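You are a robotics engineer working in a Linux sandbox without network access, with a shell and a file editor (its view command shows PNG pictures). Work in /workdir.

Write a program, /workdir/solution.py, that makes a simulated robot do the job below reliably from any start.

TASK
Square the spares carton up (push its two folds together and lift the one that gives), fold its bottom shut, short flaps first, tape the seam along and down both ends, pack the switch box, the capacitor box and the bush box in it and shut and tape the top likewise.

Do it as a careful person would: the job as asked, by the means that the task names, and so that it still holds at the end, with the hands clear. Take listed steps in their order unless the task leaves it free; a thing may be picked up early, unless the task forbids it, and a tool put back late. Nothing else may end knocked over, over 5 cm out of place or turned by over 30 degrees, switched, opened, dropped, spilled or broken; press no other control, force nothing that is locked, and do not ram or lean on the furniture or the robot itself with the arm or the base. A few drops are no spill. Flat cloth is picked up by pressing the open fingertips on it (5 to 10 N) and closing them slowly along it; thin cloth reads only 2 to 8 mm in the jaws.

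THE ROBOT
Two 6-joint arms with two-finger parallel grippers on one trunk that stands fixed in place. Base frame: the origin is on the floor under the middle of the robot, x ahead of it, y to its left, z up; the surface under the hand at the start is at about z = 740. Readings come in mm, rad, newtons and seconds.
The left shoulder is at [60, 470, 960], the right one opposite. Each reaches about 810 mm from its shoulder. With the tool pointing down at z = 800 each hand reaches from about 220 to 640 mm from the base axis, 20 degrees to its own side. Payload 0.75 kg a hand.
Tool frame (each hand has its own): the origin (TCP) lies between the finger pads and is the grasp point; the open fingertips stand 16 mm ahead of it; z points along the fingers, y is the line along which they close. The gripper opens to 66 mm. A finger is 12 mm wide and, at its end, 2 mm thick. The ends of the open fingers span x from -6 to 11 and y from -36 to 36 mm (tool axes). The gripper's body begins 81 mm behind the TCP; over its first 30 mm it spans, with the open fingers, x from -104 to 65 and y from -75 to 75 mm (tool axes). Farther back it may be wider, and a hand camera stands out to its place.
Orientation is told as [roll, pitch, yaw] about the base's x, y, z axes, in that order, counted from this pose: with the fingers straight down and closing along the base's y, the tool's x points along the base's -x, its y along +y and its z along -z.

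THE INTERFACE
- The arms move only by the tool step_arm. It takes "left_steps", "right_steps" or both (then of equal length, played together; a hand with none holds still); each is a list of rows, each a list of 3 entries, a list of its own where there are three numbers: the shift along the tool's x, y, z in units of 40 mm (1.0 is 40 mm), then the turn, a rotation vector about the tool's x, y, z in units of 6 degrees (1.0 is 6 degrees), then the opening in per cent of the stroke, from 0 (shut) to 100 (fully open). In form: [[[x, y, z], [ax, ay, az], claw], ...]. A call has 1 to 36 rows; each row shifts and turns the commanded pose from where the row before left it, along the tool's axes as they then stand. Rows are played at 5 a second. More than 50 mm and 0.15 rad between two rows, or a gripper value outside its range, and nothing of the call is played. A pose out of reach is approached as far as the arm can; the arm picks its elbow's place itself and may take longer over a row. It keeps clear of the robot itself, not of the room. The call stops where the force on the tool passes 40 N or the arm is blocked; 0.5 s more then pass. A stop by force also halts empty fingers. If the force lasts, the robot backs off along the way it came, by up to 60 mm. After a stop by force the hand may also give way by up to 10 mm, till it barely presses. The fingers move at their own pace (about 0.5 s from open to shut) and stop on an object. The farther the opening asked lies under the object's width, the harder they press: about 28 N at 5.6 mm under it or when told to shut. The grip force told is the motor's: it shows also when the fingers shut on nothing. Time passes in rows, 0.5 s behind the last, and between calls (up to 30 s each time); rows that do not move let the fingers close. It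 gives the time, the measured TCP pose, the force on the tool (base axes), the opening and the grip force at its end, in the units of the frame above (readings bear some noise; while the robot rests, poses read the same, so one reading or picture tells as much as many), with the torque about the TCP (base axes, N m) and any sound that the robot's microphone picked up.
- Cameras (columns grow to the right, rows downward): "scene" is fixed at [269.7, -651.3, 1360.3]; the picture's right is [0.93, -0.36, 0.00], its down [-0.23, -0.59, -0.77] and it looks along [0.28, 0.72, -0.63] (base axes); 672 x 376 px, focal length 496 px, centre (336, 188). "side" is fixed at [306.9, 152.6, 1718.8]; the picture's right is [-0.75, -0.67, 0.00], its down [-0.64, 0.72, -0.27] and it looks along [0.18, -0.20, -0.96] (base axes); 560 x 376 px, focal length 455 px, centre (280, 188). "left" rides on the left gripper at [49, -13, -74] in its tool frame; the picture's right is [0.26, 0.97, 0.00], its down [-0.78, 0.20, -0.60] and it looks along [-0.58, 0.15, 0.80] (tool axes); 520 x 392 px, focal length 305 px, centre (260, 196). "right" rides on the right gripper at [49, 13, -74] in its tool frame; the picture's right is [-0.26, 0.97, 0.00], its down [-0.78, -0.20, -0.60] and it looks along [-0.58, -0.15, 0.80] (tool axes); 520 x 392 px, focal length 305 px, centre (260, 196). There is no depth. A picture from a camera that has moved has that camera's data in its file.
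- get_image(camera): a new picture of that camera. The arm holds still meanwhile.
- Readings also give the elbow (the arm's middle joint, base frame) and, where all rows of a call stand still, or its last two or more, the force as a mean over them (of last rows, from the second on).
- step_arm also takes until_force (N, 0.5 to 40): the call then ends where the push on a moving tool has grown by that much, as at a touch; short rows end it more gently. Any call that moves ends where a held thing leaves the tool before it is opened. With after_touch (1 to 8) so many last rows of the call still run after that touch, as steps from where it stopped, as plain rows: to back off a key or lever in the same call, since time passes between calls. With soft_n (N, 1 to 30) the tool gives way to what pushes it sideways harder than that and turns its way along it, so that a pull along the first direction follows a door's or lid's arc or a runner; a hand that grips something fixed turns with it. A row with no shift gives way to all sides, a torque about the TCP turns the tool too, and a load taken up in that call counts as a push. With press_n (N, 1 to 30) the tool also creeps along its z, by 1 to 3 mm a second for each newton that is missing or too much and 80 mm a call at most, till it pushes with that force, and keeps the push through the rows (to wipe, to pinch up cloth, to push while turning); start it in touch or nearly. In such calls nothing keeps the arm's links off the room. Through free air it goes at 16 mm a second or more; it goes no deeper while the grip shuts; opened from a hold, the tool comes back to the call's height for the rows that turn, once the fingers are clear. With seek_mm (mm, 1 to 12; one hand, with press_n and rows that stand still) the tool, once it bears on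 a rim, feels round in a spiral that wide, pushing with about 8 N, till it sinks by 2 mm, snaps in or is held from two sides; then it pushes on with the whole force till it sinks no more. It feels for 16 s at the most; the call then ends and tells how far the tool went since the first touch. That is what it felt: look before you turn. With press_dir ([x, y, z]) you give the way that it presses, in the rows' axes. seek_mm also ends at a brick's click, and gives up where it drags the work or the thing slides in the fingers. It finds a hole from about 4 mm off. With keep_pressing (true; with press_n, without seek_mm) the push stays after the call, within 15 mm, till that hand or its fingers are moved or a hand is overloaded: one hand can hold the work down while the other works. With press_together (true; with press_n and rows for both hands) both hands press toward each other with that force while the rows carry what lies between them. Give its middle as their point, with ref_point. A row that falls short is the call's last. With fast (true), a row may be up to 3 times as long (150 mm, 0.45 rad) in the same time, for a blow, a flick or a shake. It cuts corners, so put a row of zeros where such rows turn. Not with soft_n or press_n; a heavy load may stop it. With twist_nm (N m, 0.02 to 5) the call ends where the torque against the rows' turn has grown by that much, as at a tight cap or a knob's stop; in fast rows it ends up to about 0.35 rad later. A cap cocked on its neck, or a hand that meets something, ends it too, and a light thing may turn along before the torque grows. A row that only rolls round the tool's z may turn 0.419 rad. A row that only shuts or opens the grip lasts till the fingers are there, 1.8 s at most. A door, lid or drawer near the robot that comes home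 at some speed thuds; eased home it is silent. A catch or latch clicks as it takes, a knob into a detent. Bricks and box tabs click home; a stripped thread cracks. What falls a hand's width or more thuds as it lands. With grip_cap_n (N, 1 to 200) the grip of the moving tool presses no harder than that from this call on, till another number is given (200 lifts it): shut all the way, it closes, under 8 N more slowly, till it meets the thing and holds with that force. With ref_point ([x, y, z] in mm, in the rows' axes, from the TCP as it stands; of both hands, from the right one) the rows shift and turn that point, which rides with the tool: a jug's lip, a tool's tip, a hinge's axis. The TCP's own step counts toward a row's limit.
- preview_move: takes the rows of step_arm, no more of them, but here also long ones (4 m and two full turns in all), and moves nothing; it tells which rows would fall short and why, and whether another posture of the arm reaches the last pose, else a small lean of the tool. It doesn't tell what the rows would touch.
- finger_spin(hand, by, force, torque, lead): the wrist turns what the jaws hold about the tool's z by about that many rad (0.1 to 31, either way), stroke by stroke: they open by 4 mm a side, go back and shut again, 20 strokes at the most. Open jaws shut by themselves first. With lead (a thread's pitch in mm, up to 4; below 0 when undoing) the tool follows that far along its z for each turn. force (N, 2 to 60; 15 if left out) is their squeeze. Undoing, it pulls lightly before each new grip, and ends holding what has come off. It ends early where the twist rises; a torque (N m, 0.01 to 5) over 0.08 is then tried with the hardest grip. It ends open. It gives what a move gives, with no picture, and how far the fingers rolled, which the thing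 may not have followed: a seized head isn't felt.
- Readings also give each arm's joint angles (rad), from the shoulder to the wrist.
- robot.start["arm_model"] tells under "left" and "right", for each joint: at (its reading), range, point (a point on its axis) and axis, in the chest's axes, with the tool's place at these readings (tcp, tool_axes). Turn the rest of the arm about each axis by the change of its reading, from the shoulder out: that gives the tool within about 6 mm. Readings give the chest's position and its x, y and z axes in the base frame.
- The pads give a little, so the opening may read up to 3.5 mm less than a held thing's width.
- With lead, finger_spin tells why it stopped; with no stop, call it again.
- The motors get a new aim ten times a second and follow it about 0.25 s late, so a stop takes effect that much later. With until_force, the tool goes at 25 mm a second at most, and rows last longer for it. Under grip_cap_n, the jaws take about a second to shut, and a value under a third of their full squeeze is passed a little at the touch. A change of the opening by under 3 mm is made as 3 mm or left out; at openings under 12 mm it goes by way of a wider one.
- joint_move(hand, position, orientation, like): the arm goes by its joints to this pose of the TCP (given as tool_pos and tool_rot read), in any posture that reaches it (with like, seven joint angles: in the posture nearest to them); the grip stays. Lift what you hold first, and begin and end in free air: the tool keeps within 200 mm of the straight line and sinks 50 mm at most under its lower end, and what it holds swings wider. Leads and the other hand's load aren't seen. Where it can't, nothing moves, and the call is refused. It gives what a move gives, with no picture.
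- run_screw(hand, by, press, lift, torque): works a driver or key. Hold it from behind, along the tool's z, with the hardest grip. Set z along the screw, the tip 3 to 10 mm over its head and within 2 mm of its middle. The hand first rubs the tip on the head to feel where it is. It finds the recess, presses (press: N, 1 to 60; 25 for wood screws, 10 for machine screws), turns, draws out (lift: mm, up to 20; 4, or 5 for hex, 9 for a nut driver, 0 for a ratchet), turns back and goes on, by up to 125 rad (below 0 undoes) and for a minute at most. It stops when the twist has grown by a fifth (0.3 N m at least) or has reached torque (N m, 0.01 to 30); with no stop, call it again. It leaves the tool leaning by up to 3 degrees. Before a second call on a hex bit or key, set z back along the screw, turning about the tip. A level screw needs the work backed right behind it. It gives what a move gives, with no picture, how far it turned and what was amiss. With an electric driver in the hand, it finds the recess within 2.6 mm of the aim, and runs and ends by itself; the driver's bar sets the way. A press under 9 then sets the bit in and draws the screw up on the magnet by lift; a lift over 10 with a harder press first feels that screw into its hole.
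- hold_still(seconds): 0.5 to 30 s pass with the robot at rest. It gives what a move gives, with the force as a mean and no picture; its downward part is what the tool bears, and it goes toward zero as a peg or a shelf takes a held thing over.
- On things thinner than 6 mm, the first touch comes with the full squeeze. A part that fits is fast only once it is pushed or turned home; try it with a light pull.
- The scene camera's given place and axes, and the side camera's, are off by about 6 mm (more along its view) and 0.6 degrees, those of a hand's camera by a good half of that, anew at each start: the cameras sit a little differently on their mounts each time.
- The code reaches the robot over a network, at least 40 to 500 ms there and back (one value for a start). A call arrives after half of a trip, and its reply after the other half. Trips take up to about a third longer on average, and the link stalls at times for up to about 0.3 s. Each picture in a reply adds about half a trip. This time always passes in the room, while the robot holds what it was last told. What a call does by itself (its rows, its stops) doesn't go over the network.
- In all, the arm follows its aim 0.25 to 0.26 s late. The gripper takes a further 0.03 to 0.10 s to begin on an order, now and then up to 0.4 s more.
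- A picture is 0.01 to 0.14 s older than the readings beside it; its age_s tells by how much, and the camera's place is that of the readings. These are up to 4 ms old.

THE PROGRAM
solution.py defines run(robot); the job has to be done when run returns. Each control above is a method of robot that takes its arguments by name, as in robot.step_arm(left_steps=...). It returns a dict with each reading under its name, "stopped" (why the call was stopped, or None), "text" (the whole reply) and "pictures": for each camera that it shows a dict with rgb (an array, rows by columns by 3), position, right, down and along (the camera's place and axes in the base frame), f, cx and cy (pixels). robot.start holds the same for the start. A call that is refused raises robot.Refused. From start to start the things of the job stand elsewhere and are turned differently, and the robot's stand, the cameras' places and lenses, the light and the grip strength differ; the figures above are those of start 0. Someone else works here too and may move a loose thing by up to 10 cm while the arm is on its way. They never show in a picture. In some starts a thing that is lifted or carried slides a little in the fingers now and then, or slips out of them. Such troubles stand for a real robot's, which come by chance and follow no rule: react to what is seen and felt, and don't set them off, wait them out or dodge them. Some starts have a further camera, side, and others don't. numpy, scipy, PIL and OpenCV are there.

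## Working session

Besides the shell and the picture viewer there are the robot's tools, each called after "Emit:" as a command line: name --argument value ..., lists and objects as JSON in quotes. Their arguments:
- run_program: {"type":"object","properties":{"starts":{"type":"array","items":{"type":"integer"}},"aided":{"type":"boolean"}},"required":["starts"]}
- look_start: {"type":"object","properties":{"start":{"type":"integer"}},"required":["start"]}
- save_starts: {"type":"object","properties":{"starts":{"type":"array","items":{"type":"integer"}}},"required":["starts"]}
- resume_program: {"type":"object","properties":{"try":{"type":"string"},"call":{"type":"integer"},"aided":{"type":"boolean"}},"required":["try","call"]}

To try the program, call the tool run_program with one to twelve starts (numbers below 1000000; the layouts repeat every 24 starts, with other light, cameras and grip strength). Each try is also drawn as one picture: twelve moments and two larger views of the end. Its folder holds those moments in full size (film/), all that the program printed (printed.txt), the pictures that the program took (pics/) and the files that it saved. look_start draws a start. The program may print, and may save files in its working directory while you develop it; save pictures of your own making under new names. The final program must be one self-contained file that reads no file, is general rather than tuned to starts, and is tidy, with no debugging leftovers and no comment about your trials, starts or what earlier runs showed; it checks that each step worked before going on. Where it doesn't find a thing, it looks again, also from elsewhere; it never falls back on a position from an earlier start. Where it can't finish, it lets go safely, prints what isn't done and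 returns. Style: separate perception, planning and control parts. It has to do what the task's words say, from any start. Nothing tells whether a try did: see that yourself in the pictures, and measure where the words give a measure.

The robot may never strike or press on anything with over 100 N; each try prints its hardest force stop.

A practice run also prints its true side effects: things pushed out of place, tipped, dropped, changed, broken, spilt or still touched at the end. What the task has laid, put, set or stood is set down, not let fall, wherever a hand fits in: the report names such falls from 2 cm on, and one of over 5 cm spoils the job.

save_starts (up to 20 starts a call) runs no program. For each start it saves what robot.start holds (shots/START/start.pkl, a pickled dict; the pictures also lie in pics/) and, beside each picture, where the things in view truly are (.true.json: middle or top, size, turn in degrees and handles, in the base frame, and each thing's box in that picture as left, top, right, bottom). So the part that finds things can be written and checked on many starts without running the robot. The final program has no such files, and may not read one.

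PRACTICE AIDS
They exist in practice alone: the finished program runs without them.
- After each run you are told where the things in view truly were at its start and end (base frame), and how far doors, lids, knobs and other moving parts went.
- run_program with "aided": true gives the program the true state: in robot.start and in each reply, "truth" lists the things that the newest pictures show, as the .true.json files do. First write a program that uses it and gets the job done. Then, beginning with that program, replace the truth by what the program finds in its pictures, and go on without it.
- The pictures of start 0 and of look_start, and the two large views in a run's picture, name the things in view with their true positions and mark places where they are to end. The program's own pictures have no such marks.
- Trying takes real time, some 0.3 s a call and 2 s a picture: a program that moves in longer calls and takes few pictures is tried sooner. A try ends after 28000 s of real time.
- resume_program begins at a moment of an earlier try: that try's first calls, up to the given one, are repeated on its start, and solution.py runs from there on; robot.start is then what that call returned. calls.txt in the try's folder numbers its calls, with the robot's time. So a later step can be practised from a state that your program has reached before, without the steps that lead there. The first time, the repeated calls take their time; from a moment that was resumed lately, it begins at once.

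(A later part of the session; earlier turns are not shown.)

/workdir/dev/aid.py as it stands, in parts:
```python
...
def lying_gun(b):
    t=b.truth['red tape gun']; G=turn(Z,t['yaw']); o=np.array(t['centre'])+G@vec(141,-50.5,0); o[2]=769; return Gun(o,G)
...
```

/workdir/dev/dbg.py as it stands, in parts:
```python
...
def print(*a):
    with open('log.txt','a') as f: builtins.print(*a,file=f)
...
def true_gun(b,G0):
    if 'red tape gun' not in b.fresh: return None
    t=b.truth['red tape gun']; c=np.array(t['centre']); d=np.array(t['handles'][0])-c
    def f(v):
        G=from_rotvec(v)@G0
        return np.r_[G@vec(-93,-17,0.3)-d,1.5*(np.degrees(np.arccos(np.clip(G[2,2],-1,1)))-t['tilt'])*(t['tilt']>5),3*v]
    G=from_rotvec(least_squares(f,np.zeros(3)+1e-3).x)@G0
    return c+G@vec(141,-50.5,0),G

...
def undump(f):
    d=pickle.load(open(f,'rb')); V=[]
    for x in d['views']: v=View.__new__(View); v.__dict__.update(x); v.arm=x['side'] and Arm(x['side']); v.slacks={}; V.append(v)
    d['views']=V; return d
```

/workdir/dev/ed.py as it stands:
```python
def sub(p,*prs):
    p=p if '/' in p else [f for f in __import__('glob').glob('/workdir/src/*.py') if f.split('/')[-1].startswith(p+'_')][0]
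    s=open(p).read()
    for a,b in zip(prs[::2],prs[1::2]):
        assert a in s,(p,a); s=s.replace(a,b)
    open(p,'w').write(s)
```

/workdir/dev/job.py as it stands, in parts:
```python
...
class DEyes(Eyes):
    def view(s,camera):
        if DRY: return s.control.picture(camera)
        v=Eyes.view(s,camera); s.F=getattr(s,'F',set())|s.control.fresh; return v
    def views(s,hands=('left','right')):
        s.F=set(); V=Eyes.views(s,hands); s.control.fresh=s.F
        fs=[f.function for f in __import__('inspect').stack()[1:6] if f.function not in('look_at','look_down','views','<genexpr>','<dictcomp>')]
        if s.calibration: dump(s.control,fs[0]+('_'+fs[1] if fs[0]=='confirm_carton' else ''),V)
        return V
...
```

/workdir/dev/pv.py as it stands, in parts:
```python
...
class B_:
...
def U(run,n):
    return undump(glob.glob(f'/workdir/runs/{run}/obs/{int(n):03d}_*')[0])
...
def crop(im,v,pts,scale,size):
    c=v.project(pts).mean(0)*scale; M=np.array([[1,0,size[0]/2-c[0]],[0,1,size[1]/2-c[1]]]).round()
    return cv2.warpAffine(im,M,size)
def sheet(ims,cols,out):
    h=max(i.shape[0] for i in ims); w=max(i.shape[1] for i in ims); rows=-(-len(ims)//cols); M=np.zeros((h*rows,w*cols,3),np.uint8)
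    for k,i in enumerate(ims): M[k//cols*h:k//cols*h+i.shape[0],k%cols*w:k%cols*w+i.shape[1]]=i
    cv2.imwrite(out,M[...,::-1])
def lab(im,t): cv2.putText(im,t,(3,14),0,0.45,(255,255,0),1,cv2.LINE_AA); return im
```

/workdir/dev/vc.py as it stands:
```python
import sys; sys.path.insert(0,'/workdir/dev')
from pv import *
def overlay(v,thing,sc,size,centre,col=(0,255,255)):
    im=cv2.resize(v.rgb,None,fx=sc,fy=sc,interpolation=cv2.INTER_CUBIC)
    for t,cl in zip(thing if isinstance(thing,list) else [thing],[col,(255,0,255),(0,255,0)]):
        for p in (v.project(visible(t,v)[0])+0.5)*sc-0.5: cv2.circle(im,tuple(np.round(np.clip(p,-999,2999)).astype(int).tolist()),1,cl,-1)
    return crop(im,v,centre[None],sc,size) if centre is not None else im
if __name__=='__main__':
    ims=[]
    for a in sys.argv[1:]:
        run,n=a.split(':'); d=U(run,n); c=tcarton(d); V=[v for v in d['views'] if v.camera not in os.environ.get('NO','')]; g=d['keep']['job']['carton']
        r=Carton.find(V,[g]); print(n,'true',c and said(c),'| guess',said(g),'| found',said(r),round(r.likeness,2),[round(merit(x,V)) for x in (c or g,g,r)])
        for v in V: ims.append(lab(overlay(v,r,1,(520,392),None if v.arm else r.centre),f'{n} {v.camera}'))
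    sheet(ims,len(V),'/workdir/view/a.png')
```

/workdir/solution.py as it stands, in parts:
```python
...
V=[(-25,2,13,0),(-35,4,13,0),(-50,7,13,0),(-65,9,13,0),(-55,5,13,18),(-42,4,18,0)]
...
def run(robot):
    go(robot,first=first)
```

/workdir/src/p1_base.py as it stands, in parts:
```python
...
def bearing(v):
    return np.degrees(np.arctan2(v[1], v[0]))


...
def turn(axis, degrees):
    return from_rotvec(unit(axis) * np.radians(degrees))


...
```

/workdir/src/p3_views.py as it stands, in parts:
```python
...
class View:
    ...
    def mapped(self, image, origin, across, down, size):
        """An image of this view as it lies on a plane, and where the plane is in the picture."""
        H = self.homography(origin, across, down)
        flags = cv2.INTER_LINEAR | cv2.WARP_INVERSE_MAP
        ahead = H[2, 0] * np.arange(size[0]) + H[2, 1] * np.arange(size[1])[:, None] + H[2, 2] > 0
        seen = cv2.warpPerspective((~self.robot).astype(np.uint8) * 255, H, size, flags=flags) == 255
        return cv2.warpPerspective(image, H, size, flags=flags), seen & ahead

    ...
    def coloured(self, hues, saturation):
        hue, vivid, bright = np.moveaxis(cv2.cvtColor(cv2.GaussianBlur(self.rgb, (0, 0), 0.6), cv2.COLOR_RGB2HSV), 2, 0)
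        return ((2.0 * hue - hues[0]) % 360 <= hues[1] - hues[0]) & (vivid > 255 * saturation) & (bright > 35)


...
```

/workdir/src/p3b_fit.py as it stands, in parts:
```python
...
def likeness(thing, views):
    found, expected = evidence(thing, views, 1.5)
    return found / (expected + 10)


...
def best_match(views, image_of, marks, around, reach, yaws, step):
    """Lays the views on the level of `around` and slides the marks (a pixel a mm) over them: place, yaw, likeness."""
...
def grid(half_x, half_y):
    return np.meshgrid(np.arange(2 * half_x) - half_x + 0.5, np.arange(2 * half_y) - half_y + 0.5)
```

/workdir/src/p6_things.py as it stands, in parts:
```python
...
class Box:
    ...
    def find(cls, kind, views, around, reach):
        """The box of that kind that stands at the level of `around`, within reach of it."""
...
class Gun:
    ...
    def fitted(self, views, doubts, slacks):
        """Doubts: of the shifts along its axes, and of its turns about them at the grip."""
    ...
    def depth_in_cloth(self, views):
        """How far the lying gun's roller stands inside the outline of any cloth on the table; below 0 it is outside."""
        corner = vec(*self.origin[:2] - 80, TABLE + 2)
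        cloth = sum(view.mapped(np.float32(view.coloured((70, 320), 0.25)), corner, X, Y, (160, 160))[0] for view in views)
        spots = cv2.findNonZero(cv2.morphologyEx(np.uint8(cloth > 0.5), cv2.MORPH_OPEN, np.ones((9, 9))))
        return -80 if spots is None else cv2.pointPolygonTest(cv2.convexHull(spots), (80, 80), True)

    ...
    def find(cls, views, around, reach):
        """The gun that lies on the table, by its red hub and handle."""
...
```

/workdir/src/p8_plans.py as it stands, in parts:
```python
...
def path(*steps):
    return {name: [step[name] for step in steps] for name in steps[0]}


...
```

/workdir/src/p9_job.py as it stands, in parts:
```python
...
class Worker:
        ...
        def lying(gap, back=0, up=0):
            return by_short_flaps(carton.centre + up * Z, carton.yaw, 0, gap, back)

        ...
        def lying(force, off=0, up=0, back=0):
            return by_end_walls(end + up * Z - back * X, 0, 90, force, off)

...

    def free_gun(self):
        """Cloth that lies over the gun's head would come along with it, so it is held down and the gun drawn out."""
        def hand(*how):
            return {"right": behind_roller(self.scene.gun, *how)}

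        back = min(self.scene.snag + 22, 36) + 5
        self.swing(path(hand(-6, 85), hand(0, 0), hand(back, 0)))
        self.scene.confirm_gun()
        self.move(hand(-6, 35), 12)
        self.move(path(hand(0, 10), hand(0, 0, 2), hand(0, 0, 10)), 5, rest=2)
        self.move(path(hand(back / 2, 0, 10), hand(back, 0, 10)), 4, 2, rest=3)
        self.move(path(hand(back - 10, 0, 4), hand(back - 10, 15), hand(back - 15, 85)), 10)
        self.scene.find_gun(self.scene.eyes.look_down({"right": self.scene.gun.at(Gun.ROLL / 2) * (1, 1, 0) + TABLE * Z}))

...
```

```bash
cd /workdir; for s in 21 22 23 45 46 47; do echo == $s; sed -n '/^PLACES/,$p' runs/076_start$s/log.txt | cut -c1-62 | grep -v '^PLACES\|CPU' | head -11 | tail -10; done; ls runs/076_start21/obs
cat > dev/vs.py <<'E'
from vc import *
import glob,pickle
ims=[]
for a in sys.argv[1:]:
    fs=sorted(glob.glob(f'/workdir/runs/{a}/obs/*.pkl'))
    for k in (1,6):
        n=os.path.basename(fs[k])[:3]; d=U(a,n); v=[v for v in d['views'] if v.camera=='right'][-1]
        im=v.mapped(v.rgb,vec(500,-320,750),0.75*X,-0.75*Y,(260,290))[0]
        ims.append(lab(np.uint8(np.clip(im,0,255)),f'{a} {n}'))
    n=os.path.basename(fs[8])[:3]; d=U(a,n); v=[v for v in d['views'] if v.camera=='scene'][-1]
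    ims.append(crop(cv2.resize(v.rgb,None,fx=1.5,fy=1.5),v,vec(560,-400,800)[None],1.5,(260,290)))
sheet(ims,6,'/workdir/view/a.png')
E
cd dev; python3 vs.py 076_start{21,22,23,45,46,47}
```

```text
== 21
GUN [611 -430] -1.4 0.2 snag 12 err [-1 -2]
NOTE -35 4 13 0 {1: np.float64(0.07322452196096528), -1: np.fl
#36 79s |r [572 -398 857] e[1 2 -2] F[-6 -1 0] || [452 -38 740
#40 83s |r [640 -447 784] e[5 1 2] F[1 0 2] || [453 -32 717] y
#41 86s |r [637 -447 755] e[2 1 -3] F[1 -1 17] || [453 -32 717
#45 91s |r [630 -446 757] e[6 -7 -2] F[11 -1 9] || [453 -32 71
#49 96s |r [623 -443 757] e[8 -11 -2] F[11 -3 8] || [453 -32 7
#53 100s |r [622 -436 831] e[2 0 -8] F[1 0 -3] || [453 -32 717
#54 102s |r [499 -471 954] e[5 1 -6] F[4 -1 0] || [453 -32 717
GUN [569 -432] -10.0 0.17 snag -11 err [-10 -16]
== 22
GUN [608 -434] -0.8 0.33 snag 11 err [-1 -1]
NOTE -55 5 13 18 {1: np.float64(0.1448602795741042), -1: np.fl
#36 85s |r [584 -391 859] e[4 2 -1] F[-6 -1 -1] || [452 -56 73
#40 89s |r [628 -457 780] e[3 3 -3] F[-4 1 1] || [452 -56 738]
#41 92s |r [629 -457 756] e[4 3 -1] F[0 0 15] || [452 -56 738]
#45 98s |r [628 -458 757] e[6 -2 -1] F[5 -1 8] || [441 -50 724
#49 104s |r [627 -460 759] e[6 -6 -1] F[6 -1 7] || [441 -50 72
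#53 108s |r [626 -459 833] e[2 -1 -6] F[1 -1 -2] || [441 -50 7
#54 110s |r [493 -476 956] e[3 1 -4] F[4 1 1] || [441 -50 724]
GUN [597 -423] 0.3 0.31 snag 7 err [-1 -1]
== 23
GUN [597 -445] -6.5 0.28 snag 4 err [-6 -10]
NOTE -42 4 18 0 {1: np.float64(0.17851986107197013), -1: np.fl
#36 80s |r [567 -407 859] e[4 1 0] F[1 1 2] || [448 -51 743] y
#40 84s |r [620 -465 782] e[3 2 -1] F[1 -1 1] || [449 -41 710]
#41 87s |r [618 -465 755] e[2 3 -2] F[-1 1 22] || [445 -49 736
#45 92s |r [614 -464 757] e[7 -7 -1] F[10 -2 12] || [448 -49 7
#49 97s |r [607 -459 758] e[7 -11 -1] F[9 -3 13] || [448 -49 7
#53 100s |r [605 -454 831] e[2 -1 -7] F[1 -1 -3] || [448 -49 7
#54 103s |r [572 -504 952] e[2 1 -8] F[5 0 1] || [449 -41 710]
GUN [565 -436] -7.7 0.28 snag -7 err [-8 -12]
== 45
GUN [615 -428] -0.3 0.24 snag 12 err [4 0]
NOTE -25 2 13 0 {1: np.float64(0.0636468575577285), -1: np.flo
#36 82s |r [573 -403 854] e[4 4 -5] F[6 0 -1] || [454 -45 743]
#40 86s |r [647 -439 783] e[5 2 1] F[1 1 1] || [454 -43 733] y
   UNREACH 41 right [642 -441 757] [0 0 0] 0.0 room 0.08 [ 0. 
#41 89s |r [645 -439 755] e[3 2 -2] F[4 1 16] || [454 -43 733]
#45 94s |r [635 -439 756] e[7 -4 -1] F[11 -2 7] || [454 -45 74
#49 99s |r [626 -437 757] e[8 -7 -1] F[10 -2 7] || [454 -45 74
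#53 102s |r [626 -431 833] e[2 2 -5] F[0 0 -2] || [454 -45 743
#54 105s |r [620 -479 954] e[4 1 -6] F[3 0 -1] || [455 -35 710
== 46
GUN [607 -433] -0.8 0.3 snag 13 err [-1 0]
NOTE -50 7 13 0 {1: np.float64(0.10882102706400612), -1: np.fl
#36 76s |r [577 -393 860] e[2 3 -1] F[-5 -1 0] || [451 -48 733
#40 80s |r [629 -456 781] e[3 1 -1] F[1 0 1] || [451 -48 733] 
#41 82s |r [628 -455 754] e[1 2 -3] F[-4 0 15] || [451 -48 733
#45 88s |r [622 -454 757] e[5 -8 -2] F[10 -2 8] || [452 -40 71
#49 92s |r [616 -451 758] e[6 -14 -2] F[8 -4 7] || [452 -40 71
#53 96s |r [616 -444 834] e[2 -2 -5] F[0 0 -2] || [452 -40 710
#54 97s |r [493 -476 956] e[4 0 -3] F[4 2 0] || [452 -40 710] 
GUN [576 -426] -5.7 0.23 snag -3 err [-9 -13]
== 47
GUN [596 -444] -7.2 0.29 snag 4 err [-7 -10]
NOTE -65 9 13 0 {1: np.float64(0.1773174353670665), -1: np.flo
#36 79s |r [583 -396 858] e[2 2 -4] F[-2 -1 2] || [448 -50 743
#40 83s |r [610 -471 780] e[4 3 -3] F[-1 1 1] || [448 -48 733]
#41 85s |r [610 -472 754] e[4 2 -4] F[-3 0 16] || [448 -48 733
#45 90s |r [608 -463 757] e[7 -2 -3] F[6 -1 10] || [448 -48 73
#49 95s |r [606 -463 758] e[8 -13 -3] F[7 -4 8] || [448 -48 73
#53 98s |r [603 -456 832] e[3 -1 -8] F[0 -1 -2] || [448 -48 73
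#54 101s |r [531 -501 954] e[4 3 -6] F[6 0 0] || [449 -40 710]
GUN [584 -430] -5.1 0.29 snag 0 err [-6 -10]
031_survey.pkl
035_free.pkl
039_free.pkl
044_free.pkl
048_free.pkl
052_free.pkl
057_free.pkl
061_confirm_gun.pkl
069_lift.pkl
078_lift.pkl
```

View /workdir/view/a.png

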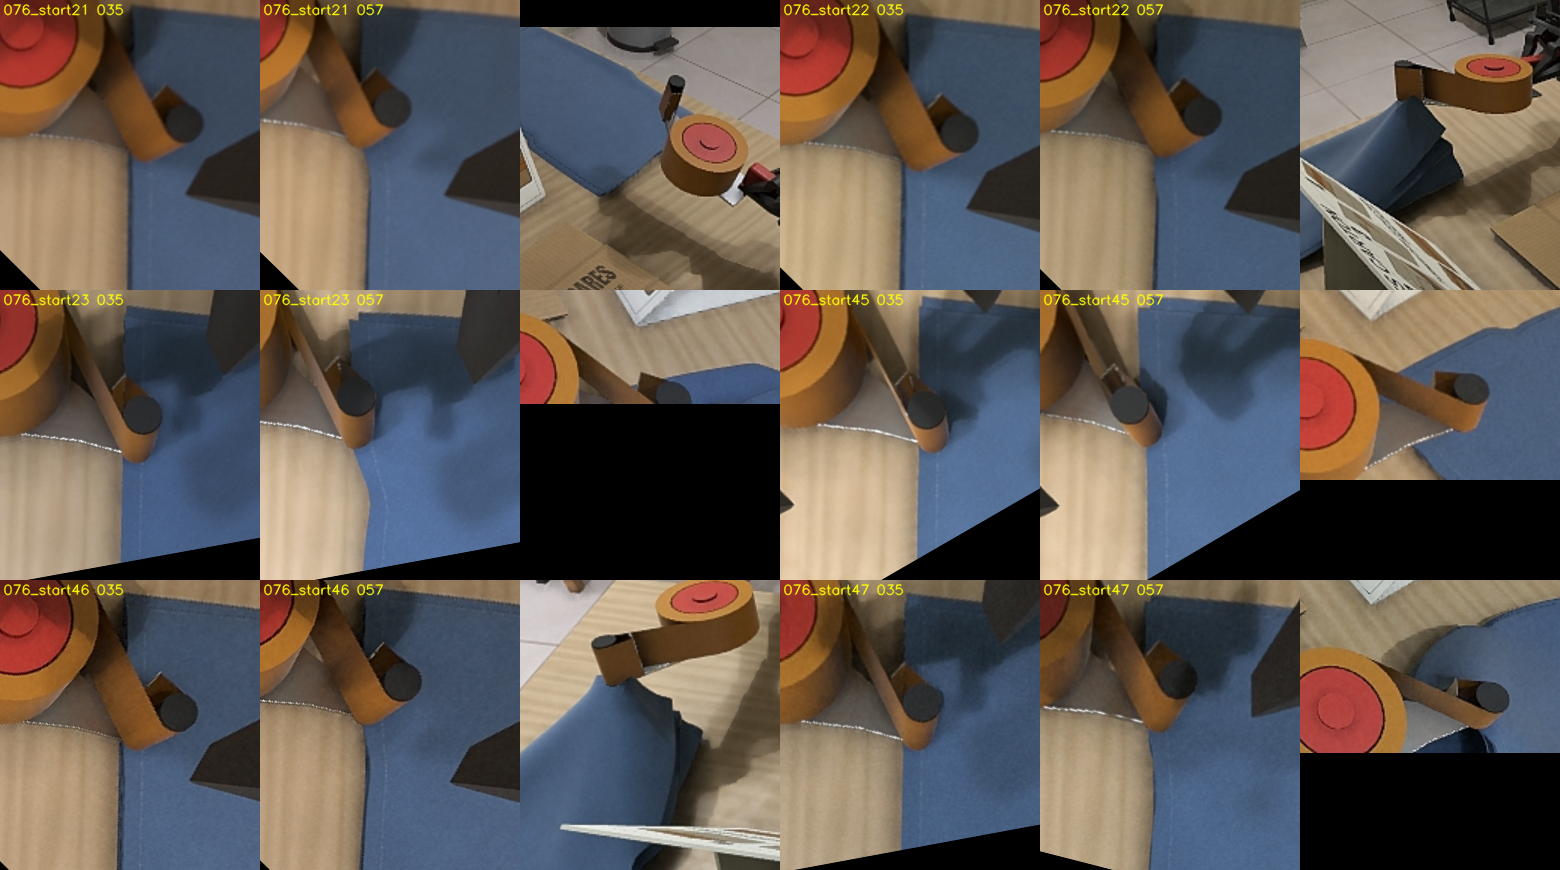

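```bash
cd /workdir/dev; cat > /tmp/t.py <<'E'
import sys; sys.path.insert(0,'/workdir/dev')
from vc import *
ims=[]
for a in ('076_start21','076_start45','076_start46'):
    for n in (39,44,48,52):
        d=U(a,n); v=[v for v in d['views'] if v.camera=='right'][-1]
        ims.append(lab(cv2.resize(v.rgb,None,fx=0.75,fy=0.75),f'{a} {n}'))
sheet(ims,4,'/workdir/view/a.png')
E
python3 /tmp/t.py; grep -h '^#4[59]' ../runs/076_start{21,45,46}/log.txt | cut -c1-70; cat ../src/p3b_fit.py
```

```text
#45 91s |r [630 -446 757] e[6 -7 -2] F[11 -1 9] || [453 -32 717] y-0 w
#49 96s |r [623 -443 757] e[8 -11 -2] F[11 -3 8] || [453 -32 717] y-0 
#45 94s |r [635 -439 756] e[7 -4 -1] F[11 -2 7] || [454 -45 743] y-4 w
#49 99s |r [626 -437 757] e[8 -7 -1] F[10 -2 7] || [454 -45 743] y-4 w
#45 88s |r [622 -454 757] e[5 -8 -2] F[10 -2 8] || [452 -40 710] y-0 w
#49 92s |r [616 -451 758] e[6 -14 -2] F[8 -4 7] || [452 -40 710] y-0 w
# ---------------------------------------------------------------------------
# Perception: laying models over the pictures. A model's `edges(eye)` gives
# points on its edges, their directions there, and which of them face the eye.
# ---------------------------------------------------------------------------

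def outline(segments, spacing):
    """Points along straight edges, each given by its start and its run, and the edges' directions there."""
    starts, runs = np.swapaxes(segments, 0, 1)
    lengths = np.linalg.norm(runs, axis=1)
    counts = np.maximum(lengths / spacing + 0.57, 1).astype(int)
    which = np.repeat(np.arange(len(counts)), counts)
    shares = (np.arange(len(which)) - (np.cumsum(counts) - counts)[which] + 0.5) / counts[which]
    return starts[which] + shares[:, None] * runs[which], (runs / lengths[:, None])[which]


def unhidden(points, eye, faces):
    """Which points are seen from `eye` past the faces, each given by a corner and its two sides."""
    corners, across, out = np.swapaxes(faces, 0, 1)
    inverse = np.linalg.inv(np.stack([across, out, np.cross(across, out)], axis=2))
    start = np.einsum("fij,nfj->nfi", inverse, points[:, None] - corners)
    step = np.einsum("fij,nj->nfi", inverse, (eye - points) / np.linalg.norm(eye - points, axis=1)[:, None])
    distance = -start[..., 2] / (step[..., 2] + 1e-15)
    hit = start[..., :2] + distance[..., None] * step[..., :2]
    return ~((distance > 2.5) & (np.abs(hit - 0.5) < 0.5).all(axis=2)).any(axis=1)


def visible(thing, view):
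    points, tangents, facing = thing.edges(view.place)
    return points[facing], tangents[facing]


def evidence(thing, views, slack):
    """The summed evidence for the thing's edges, and the number of points at which they should be seen."""
    edges = [(view, *visible(thing, view)) for view in views]
    return np.sum([(view.support(points, tangents, slack)[0], view.shows(points).sum())
                   for view, points, tangents in edges], axis=0)


def likeness(thing, views):
    found, expected = evidence(thing, views, 1.5)
    return found / (expected + 10)


def merit(thing, views, slack=3.5):
    """Compares shapes that differ: an edge that should be seen and isn't counts against one."""
    return evidence(thing, views, slack) @ (1, -0.11)


def placings(things, views, reach, slack, count):
    """The best few of these things, each with the level shift within `reach` that suits it."""
    steps = np.arange(-(reach // (1.4 * slack)), reach // (1.4 * slack) + 1) * 1.4 * slack
    shifts = np.array([(x, y, 0) for x in steps for y in steps if np.hypot(x, y) < reach + slack])
    scores = np.array([sum(view.support(*(part[::2] for part in visible(thing, view)), slack, shifts)
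                           for view in views) for thing in things])
    best = []
    for _ in range(count):
        i, j = np.unravel_index(scores.argmax(), scores.shape)
        best.append((things[i], shifts[j]))
        scores[:, np.linalg.norm(shifts - shifts[j], axis=1) < 3 * slack] = -np.inf
    return best


def fitted(make, start, doubts, views, slacks):
    """The thing that is made from values near `start`, by their doubts, and whose edges lie on those in the pictures."""
    steps = np.diag(doubts)[np.array(doubts) > 0]
    change = np.zeros(len(steps))
    for slack in slacks:
        thing, *variants = (make(start + (change + step) @ steps) for step in 0.01 * np.eye(len(steps) + 1)[:, 1:])
        found = []
        for view in views:
            points, tangents, facing = thing.edges(view.place)
            normals, off, sure = view.nearest_edges(points, tangents, slack)
            slopes = [((view.project(variant.edges(view.place)[0]) - view.project(points)) * normals).sum(axis=1) / 0.01
                      for variant in variants]
            found.append(np.column_stack([off, sure ** 2 * (1 if view.arm else 0.5), *slopes])[facing])
        (off, sure), J = np.split(np.vstack(found).T, [2])
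        step = np.zeros(len(steps))
        for _ in range(5):
            weighted = J * sure / (1 + ((off - step @ J) / (0.6 * slack)) ** 2) / (4 + 2 * slack ** 2)
            step = np.linalg.solve(weighted @ J.T + np.eye(len(steps)), weighted @ off - change)
        change += step
    return make(start + change @ steps)


def best_match(views, image_of, marks, around, reach, yaws, step):
    """Lays the views on the level of `around` and slides the marks (a pixel a mm) over them: place, yaw, likeness."""
    half = int(reach + np.hypot(*marks.shape) / 2)
    steps, total, weights = np.arange(-half, half + 1, dtype=np.float32), 0, 0.02
    for view in views:
        image, seen = view.mapped(np.float32(image_of(view)), around - half * (X + Y), X, Y, (len(steps),) * 2)
        x, y, height = np.float32(view.place - around)
        weight = seen / (1 + ((steps - x) ** 2 + (steps[:, None] - y) ** 2) / height ** 2) ** 2
        total, weights = total + image * weight, weights + weight
    marks, chart = (cv2.GaussianBlur(np.float32(image), (0, 0), step + 0.5) for image in (marks, total / weights))
    marks = cv2.resize(marks, None, fx=1 / step, fy=1 / step, interpolation=cv2.INTER_AREA)
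    margin, best = reach // step, (around, 0, -1)
    size = np.array(marks.shape[::-1]) + 2 * margin
    for yaw in yaws:
        A = turn(Z, yaw)[:2, :2] * step
        window = cv2.warpAffine(chart, np.column_stack([A, half - A @ (size - 1) / 2]), size.tolist(),
                                flags=cv2.INTER_LINEAR | cv2.WARP_INVERSE_MAP)
        alike = np.minimum(cv2.matchTemplate(window, marks, cv2.TM_CCOEFF_NORMED),
                           cv2.matchTemplate(window, marks, cv2.TM_CCOEFF) * 4 / (marks.var() * marks.size))
        _, top, _, at = cv2.minMaxLoc(alike)
        if top > best[2]:
            best = (around + np.r_[A @ (np.array(at) - margin), 0], yaw, top)
    return best


def grid(half_x, half_y):
    return np.meshgrid(np.arange(2 * half_x) - half_x + 0.5, np.arange(2 * half_y) - half_y + 0.5)
```

View /workdir/view/a.png

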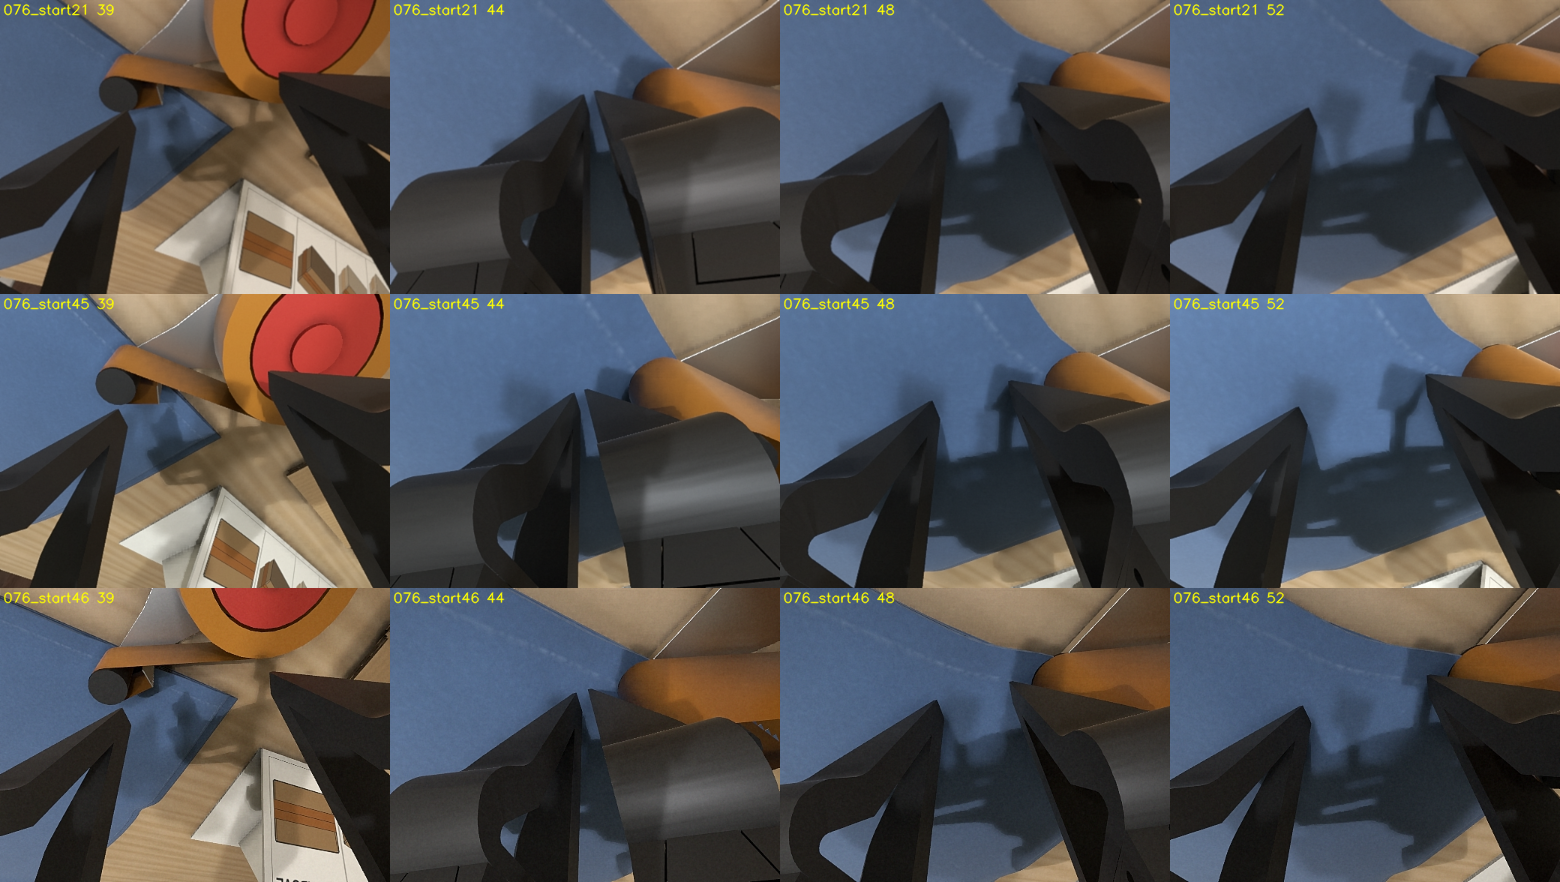

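```bash
cd /workdir/dev; cat > /tmp/t.py <<'E'
import sys; sys.path.insert(0,'/workdir/dev')
from vc import *
ims=[]
for a,n in (('076_start23',35),('076_start47',35),('076_start21',57)):
    d=U(a,n); V=d['views']; t=lying_gun(B_(d)); g=Gun.find(V,vec(480,-370,740),140); f=t.fitted(V,(10,10,0,0,0,5),(3,2,2))
    print(a,I(g.origin-t.origin),round(g.likeness,2),round(likeness(g,V),2),'from truth',I(f.origin-t.origin),round(f.likeness,2))
    for v in V: ims.append(lab(overlay(v,[g,f],1 if v.arm else 2.5,(520,392),None if v.arm else t.at(Gun.ROLL)),f'{a} {n}'))
    while len(ims)%3: ims.append(ims[-1]*0)
sheet(ims,3,'/workdir/view/a.png')
E
python3 /tmp/t.py
```

```text
076_start23 [-7 -10 0] 0.28 0.28 from truth [0 0 0] 0.35
076_start47 [-7 -10 0] 0.29 0.29 from truth [0 1 0] 0.34
076_start21 [-10 -16 0] 0.17 0.17 from truth [-1 -3 0] 0.2
```

View /workdir/view/a.png

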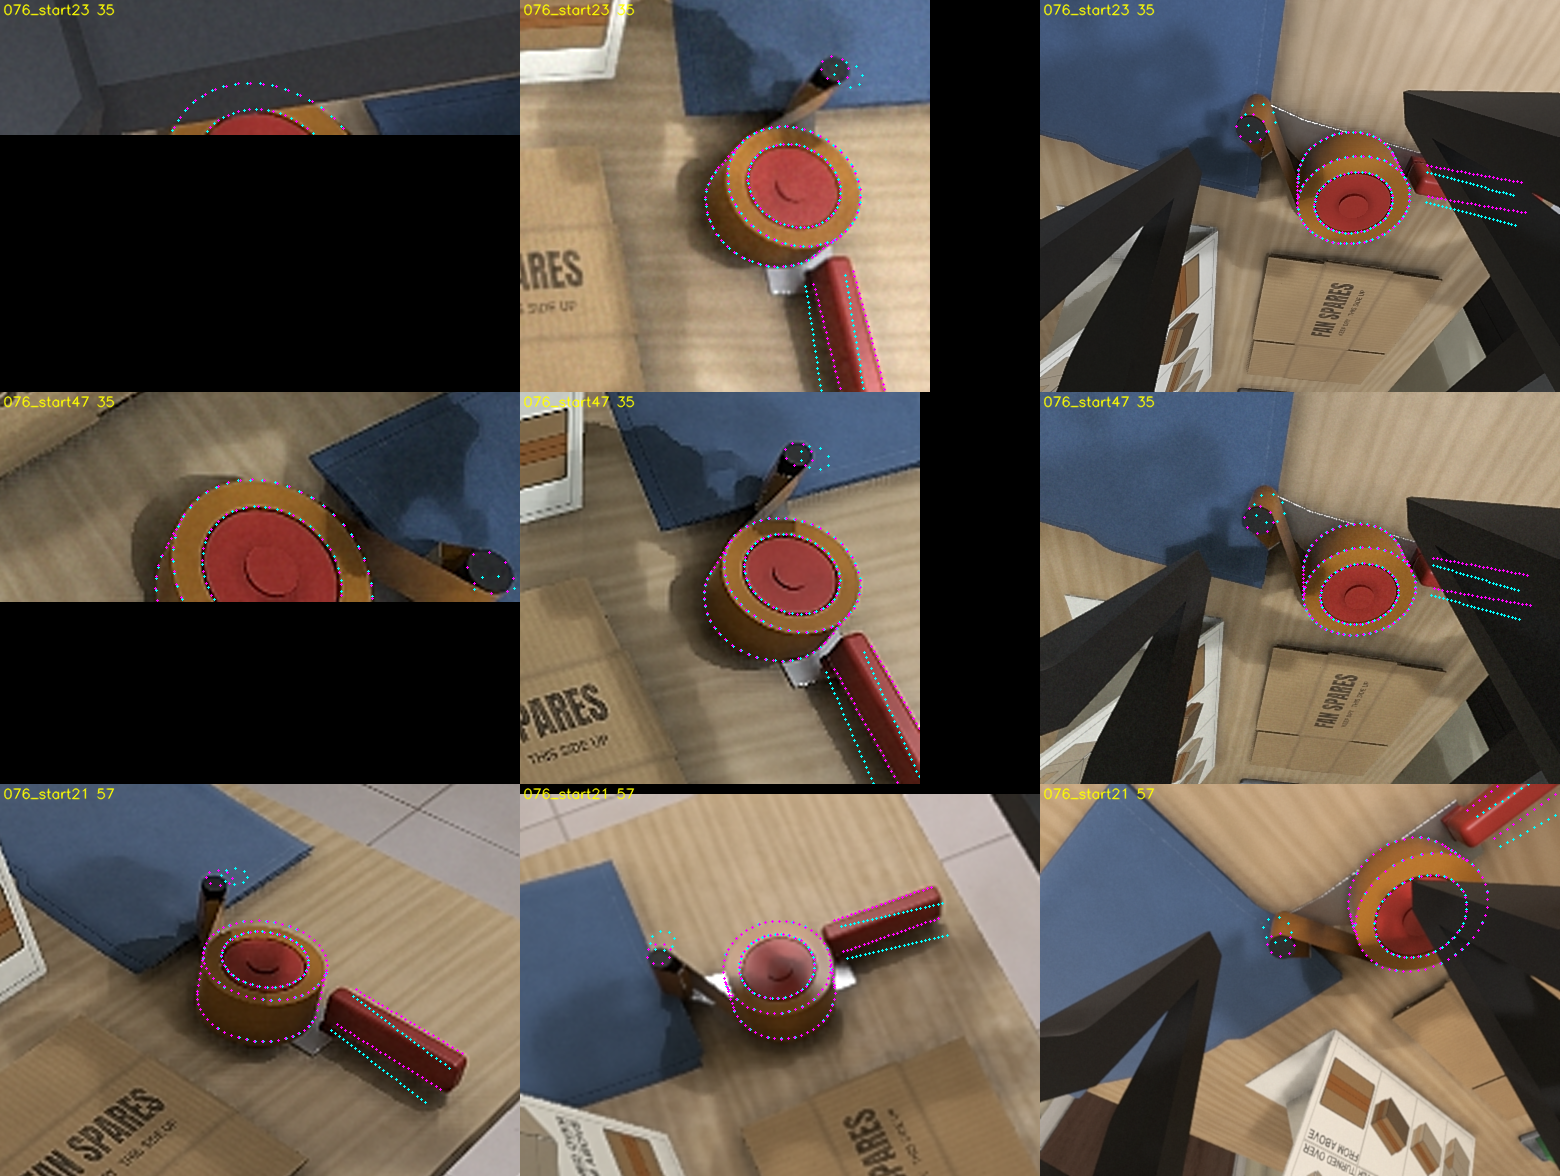

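```bash
cd /workdir/dev; python3 - <<'E'
from ed import sub
sub('p6','''        def by_colour(some, saturation):
            hub, yaw, alike = best_match(some, lambda view: view.coloured((-20, 15), saturation), marks,
                                         vec(*around[:2], cls.LYING_HEIGHT + 20), reach, range(-180, 180, 4), 3)
            frame = turn(Z, yaw)
            gun = cls(hub - 20 * Z - frame @ cls.ROLL, frame).fitted(views, (10, 10, 0, 0, 0, 5), (6, 4, 3, 2, 2))
            gun.likeness = min(gun.likeness, alike / 2)
            return gun

        x, y = grid(210, 62)
        marks = (np.hypot(x, y) < 37) | (x > -189) & (x < -67) & (np.abs(y + 26.5) < 12)
        return max(by_colour(views, 0.4), by_colour(views, 0.24), by_colour(views[-1:], 0.4), key=lambda gun: gun.likeness)
''','''        def lying(hub, yaw, slacks):
            frame = turn(Z, yaw)
            return cls(vec(*hub[:2], cls.LYING_HEIGHT) - frame @ cls.ROLL, frame).fitted(views, (10, 10, 0, 0, 0, 5), slacks)

        def by_colour(some, saturation):
            hub, yaw, alike = best_match(some, lambda view: view.coloured((-20, 15), saturation), marks,
                                         vec(*around[:2], cls.LYING_HEIGHT + 20), reach, range(-180, 180, 4), 3)
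            gun = lying(hub, yaw, (6, 4, 3, 2))
            return min(gun.likeness, alike / 2), gun

        x, y = grid(210, 62)
        marks = (np.hypot(x, y) < 37) | (x > -189) & (x < -67) & (np.abs(y + 26.5) < 12)
        alike, rough = max(by_colour(views, 0.4), by_colour(views, 0.24), by_colour(views[-1:], 0.4), key=itemgetter(0))
        gun = max((lying(rough.at(cls.ROLL), bearing(rough.frame[:, 0]) + twist, (3, 2, 2)) for twist in range(-12, 13, 4)),
                  key=attrgetter("likeness"))
        gun.likeness = min(gun.likeness, 1.3 * alike)
        return gun
''')
sub('p1','from itertools import product\n','from itertools import product\nfrom operator import attrgetter, itemgetter\n')
E
cat > /tmp/t.py <<'E'
import sys; sys.path.insert(0,'/workdir/dev')
from vc import *
import time
for f in sorted(glob.glob('/workdir/runs/07[456]_*/obs/*')):
    nm=os.path.basename(f)[4:-4]; n=int(os.path.basename(f)[:3]); run=f.split('/')[3]
    if not(nm in('survey','confirm_gun','free_gun','first') or nm=='free' and n in(35,57) or nm=='lift' and n>75): continue
    if nm=='first' and n<60 or nm=='confirm_gun' and run[:3]=='075' and n<40: continue
    d=undump(f); V=d['views']
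    if nm=='survey': V=V[len(V)//2:]
    if 'red tape gun' not in d['truth']: continue
    t=lying_gun(B_(d)); t0=time.time(); g=Gun.find(V,vec(480,-370,740),300 if nm=='survey' else 140)
    print(run[2:3]+run[9:],n,nm[:4],I((g.origin-t.origin)[:2]),round(bearing(g.frame[:,0])-bearing(t.frame[:,0])),round(g.likeness,2),'snag',round(g.depth_in_cloth(V)),end=' | ')
E
python3 /tmp/t.py | fold -w 220
```

```text
41 31 surv [2 1] 0 0.29 snag -14 | 41 151 conf [1 0] 0 0.28 snag -13 | 41 394 conf [1 0] 0 0.3 snag -16 | 411 31 surv [3 1] 1 0.34 snag -13 | 411 151 conf [1 0] 0 0.37 snag -14 | 419 31 surv [2 2] 1 0.32 snag -42 | 419 1
51 conf [3 2] 1 0.33 snag -46 | 419 461 conf [1 -1] 0 0.29 snag -48 | 46 31 surv [1 2] 0 0.29 snag -22 | 46 151 conf [1 2] 0 0.25 snag -21 | 46 162 conf [0 1] 0 0.22 snag -21 | 46 392 conf [0 1] 0 0.28 snag -26 | 47 31 s
urv [-2 -1] 0 0.35 snag -14 | 47 151 conf [-2 -1] 0 0.3 snag -14 | 47 200 conf [-2 0] 0 0.3 snag -16 | 47 249 conf [-1 0] 0 0.29 snag -21 | 47 298 conf [-2 1] 0 0.3 snag -25 | 47 347 conf [-1 -1] 0 0.29 snag -23 | 49 31 
surv [-2 -1] 0 0.29 snag -9 | 49 151 conf [-3 -1] -1 0.32 snag -11 | 49 392 conf [-2 -1] -1 0.3 snag -12 | 50 31 surv [5 3] 1 0.31 snag 5 | 50 43 free [4 1] 0 0.3 snag -16 | 50 47 conf [4 1] 0 0.33 snag -16 | 50 65 firs 
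[5 3] 1 0.31 snag -20 | 516 31 surv [2 -1] 0 0.3 snag 6 | 516 43 free [3 -2] 0 0.27 snag -10 | 516 47 conf [1 -1] 0 0.34 snag -13 | 516 65 firs [3 -2] 0 0.28 snag -16 | 520 31 surv [0 3] 1 0.3 snag -21 | 521 31 surv [-3 
-5] -3 0.2 snag 10 | 522 31 surv [-2 -1] 0 0.31 snag 13 | 522 43 free [-1 -1] 0 0.33 snag 5 | 522 47 conf [-2 -1] 0 0.3 snag 5 | 522 65 firs [-1 -2] -1 0.26 snag 59 | 523 31 surv [0 0] 0 0.34 snag 10 | 523 43 free [0 -1]
 0 0.34 snag 1 | 523 47 conf [0 1] 0 0.35 snag -1 | 523 65 firs [-3 1] -1 0.24 snag 50 | 54 31 surv [1 1] 0 0.31 snag 7 | 54 43 free [2 0] 0 0.38 snag 4 | 54 47 conf [0 -1] 0 0.33 snag -14 | 54 65 firs [-8 -8] -6 0.23 sn
ag 68 | 55 31 surv [-4 0] -1 0.26 snag -10 | 621 31 surv [-4 -5] -3 0.2 snag 9 | 621 35 free [0 -2] -1 0.2 snag 12 | 621 57 free [-1 -3] -2 0.2 snag -2 | 621 61 conf [1 2] 1 0.19 snag 1 | 621 78 lift [-1 -4] -1 0.2 snag 
-9 | 622 31 surv [-2 -1] 0 0.31 snag 13 | 622 35 free [-1 -1] 0 0.33 snag 11 | 622 57 free [-1 -1] 0 0.31 snag 7 | 622 61 conf [-1 0] 0 0.3 snag 10 | 622 78 lift [-1 -2] 0 0.22 snag 52 | 623 31 surv [0 0] 0 0.34 snag 11 
| 623 35 free [0 0] 0 0.35 snag 11 | 623 57 free [-1 -1] 0 0.33 snag 0 | 623 61 conf [-1 0] 0 0.35 snag -2 | 623 78 lift [1 1] 1 0.29 snag 50 | 645 31 surv [1 2] 0 0.3 snag 10 | 645 35 free [4 0] 0 0.24 snag 12 | 645 57 
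free [4 -1] 0 0.22 snag 4 | 645 61 conf [1 0] 0 0.28 snag 1 | 645 78 lift [2 -3] -1 0.21 snag -6 | 646 31 surv [-2 0] 0 0.27 snag 14 | 646 35 free [-1 0] 0 0.3 snag 13 | 646 57 free [-1 -1] 0 0.29 snag 5 | 646 61 conf [-
1 0] 0 0.29 snag 7 | 646 78 lift [-1 1] 0 0.17 snag 51 | 647 31 surv [0 2] 0 0.29 snag 12 | 647 35 free [0 1] 0 0.34 snag 11 | 647 57 free [1 1] 0 0.34 snag 7 | 647 61 conf [0 2] 0 0.36 snag 6 | 647 78 lift [1 3] 1 0.29 
snag 54 | 
```

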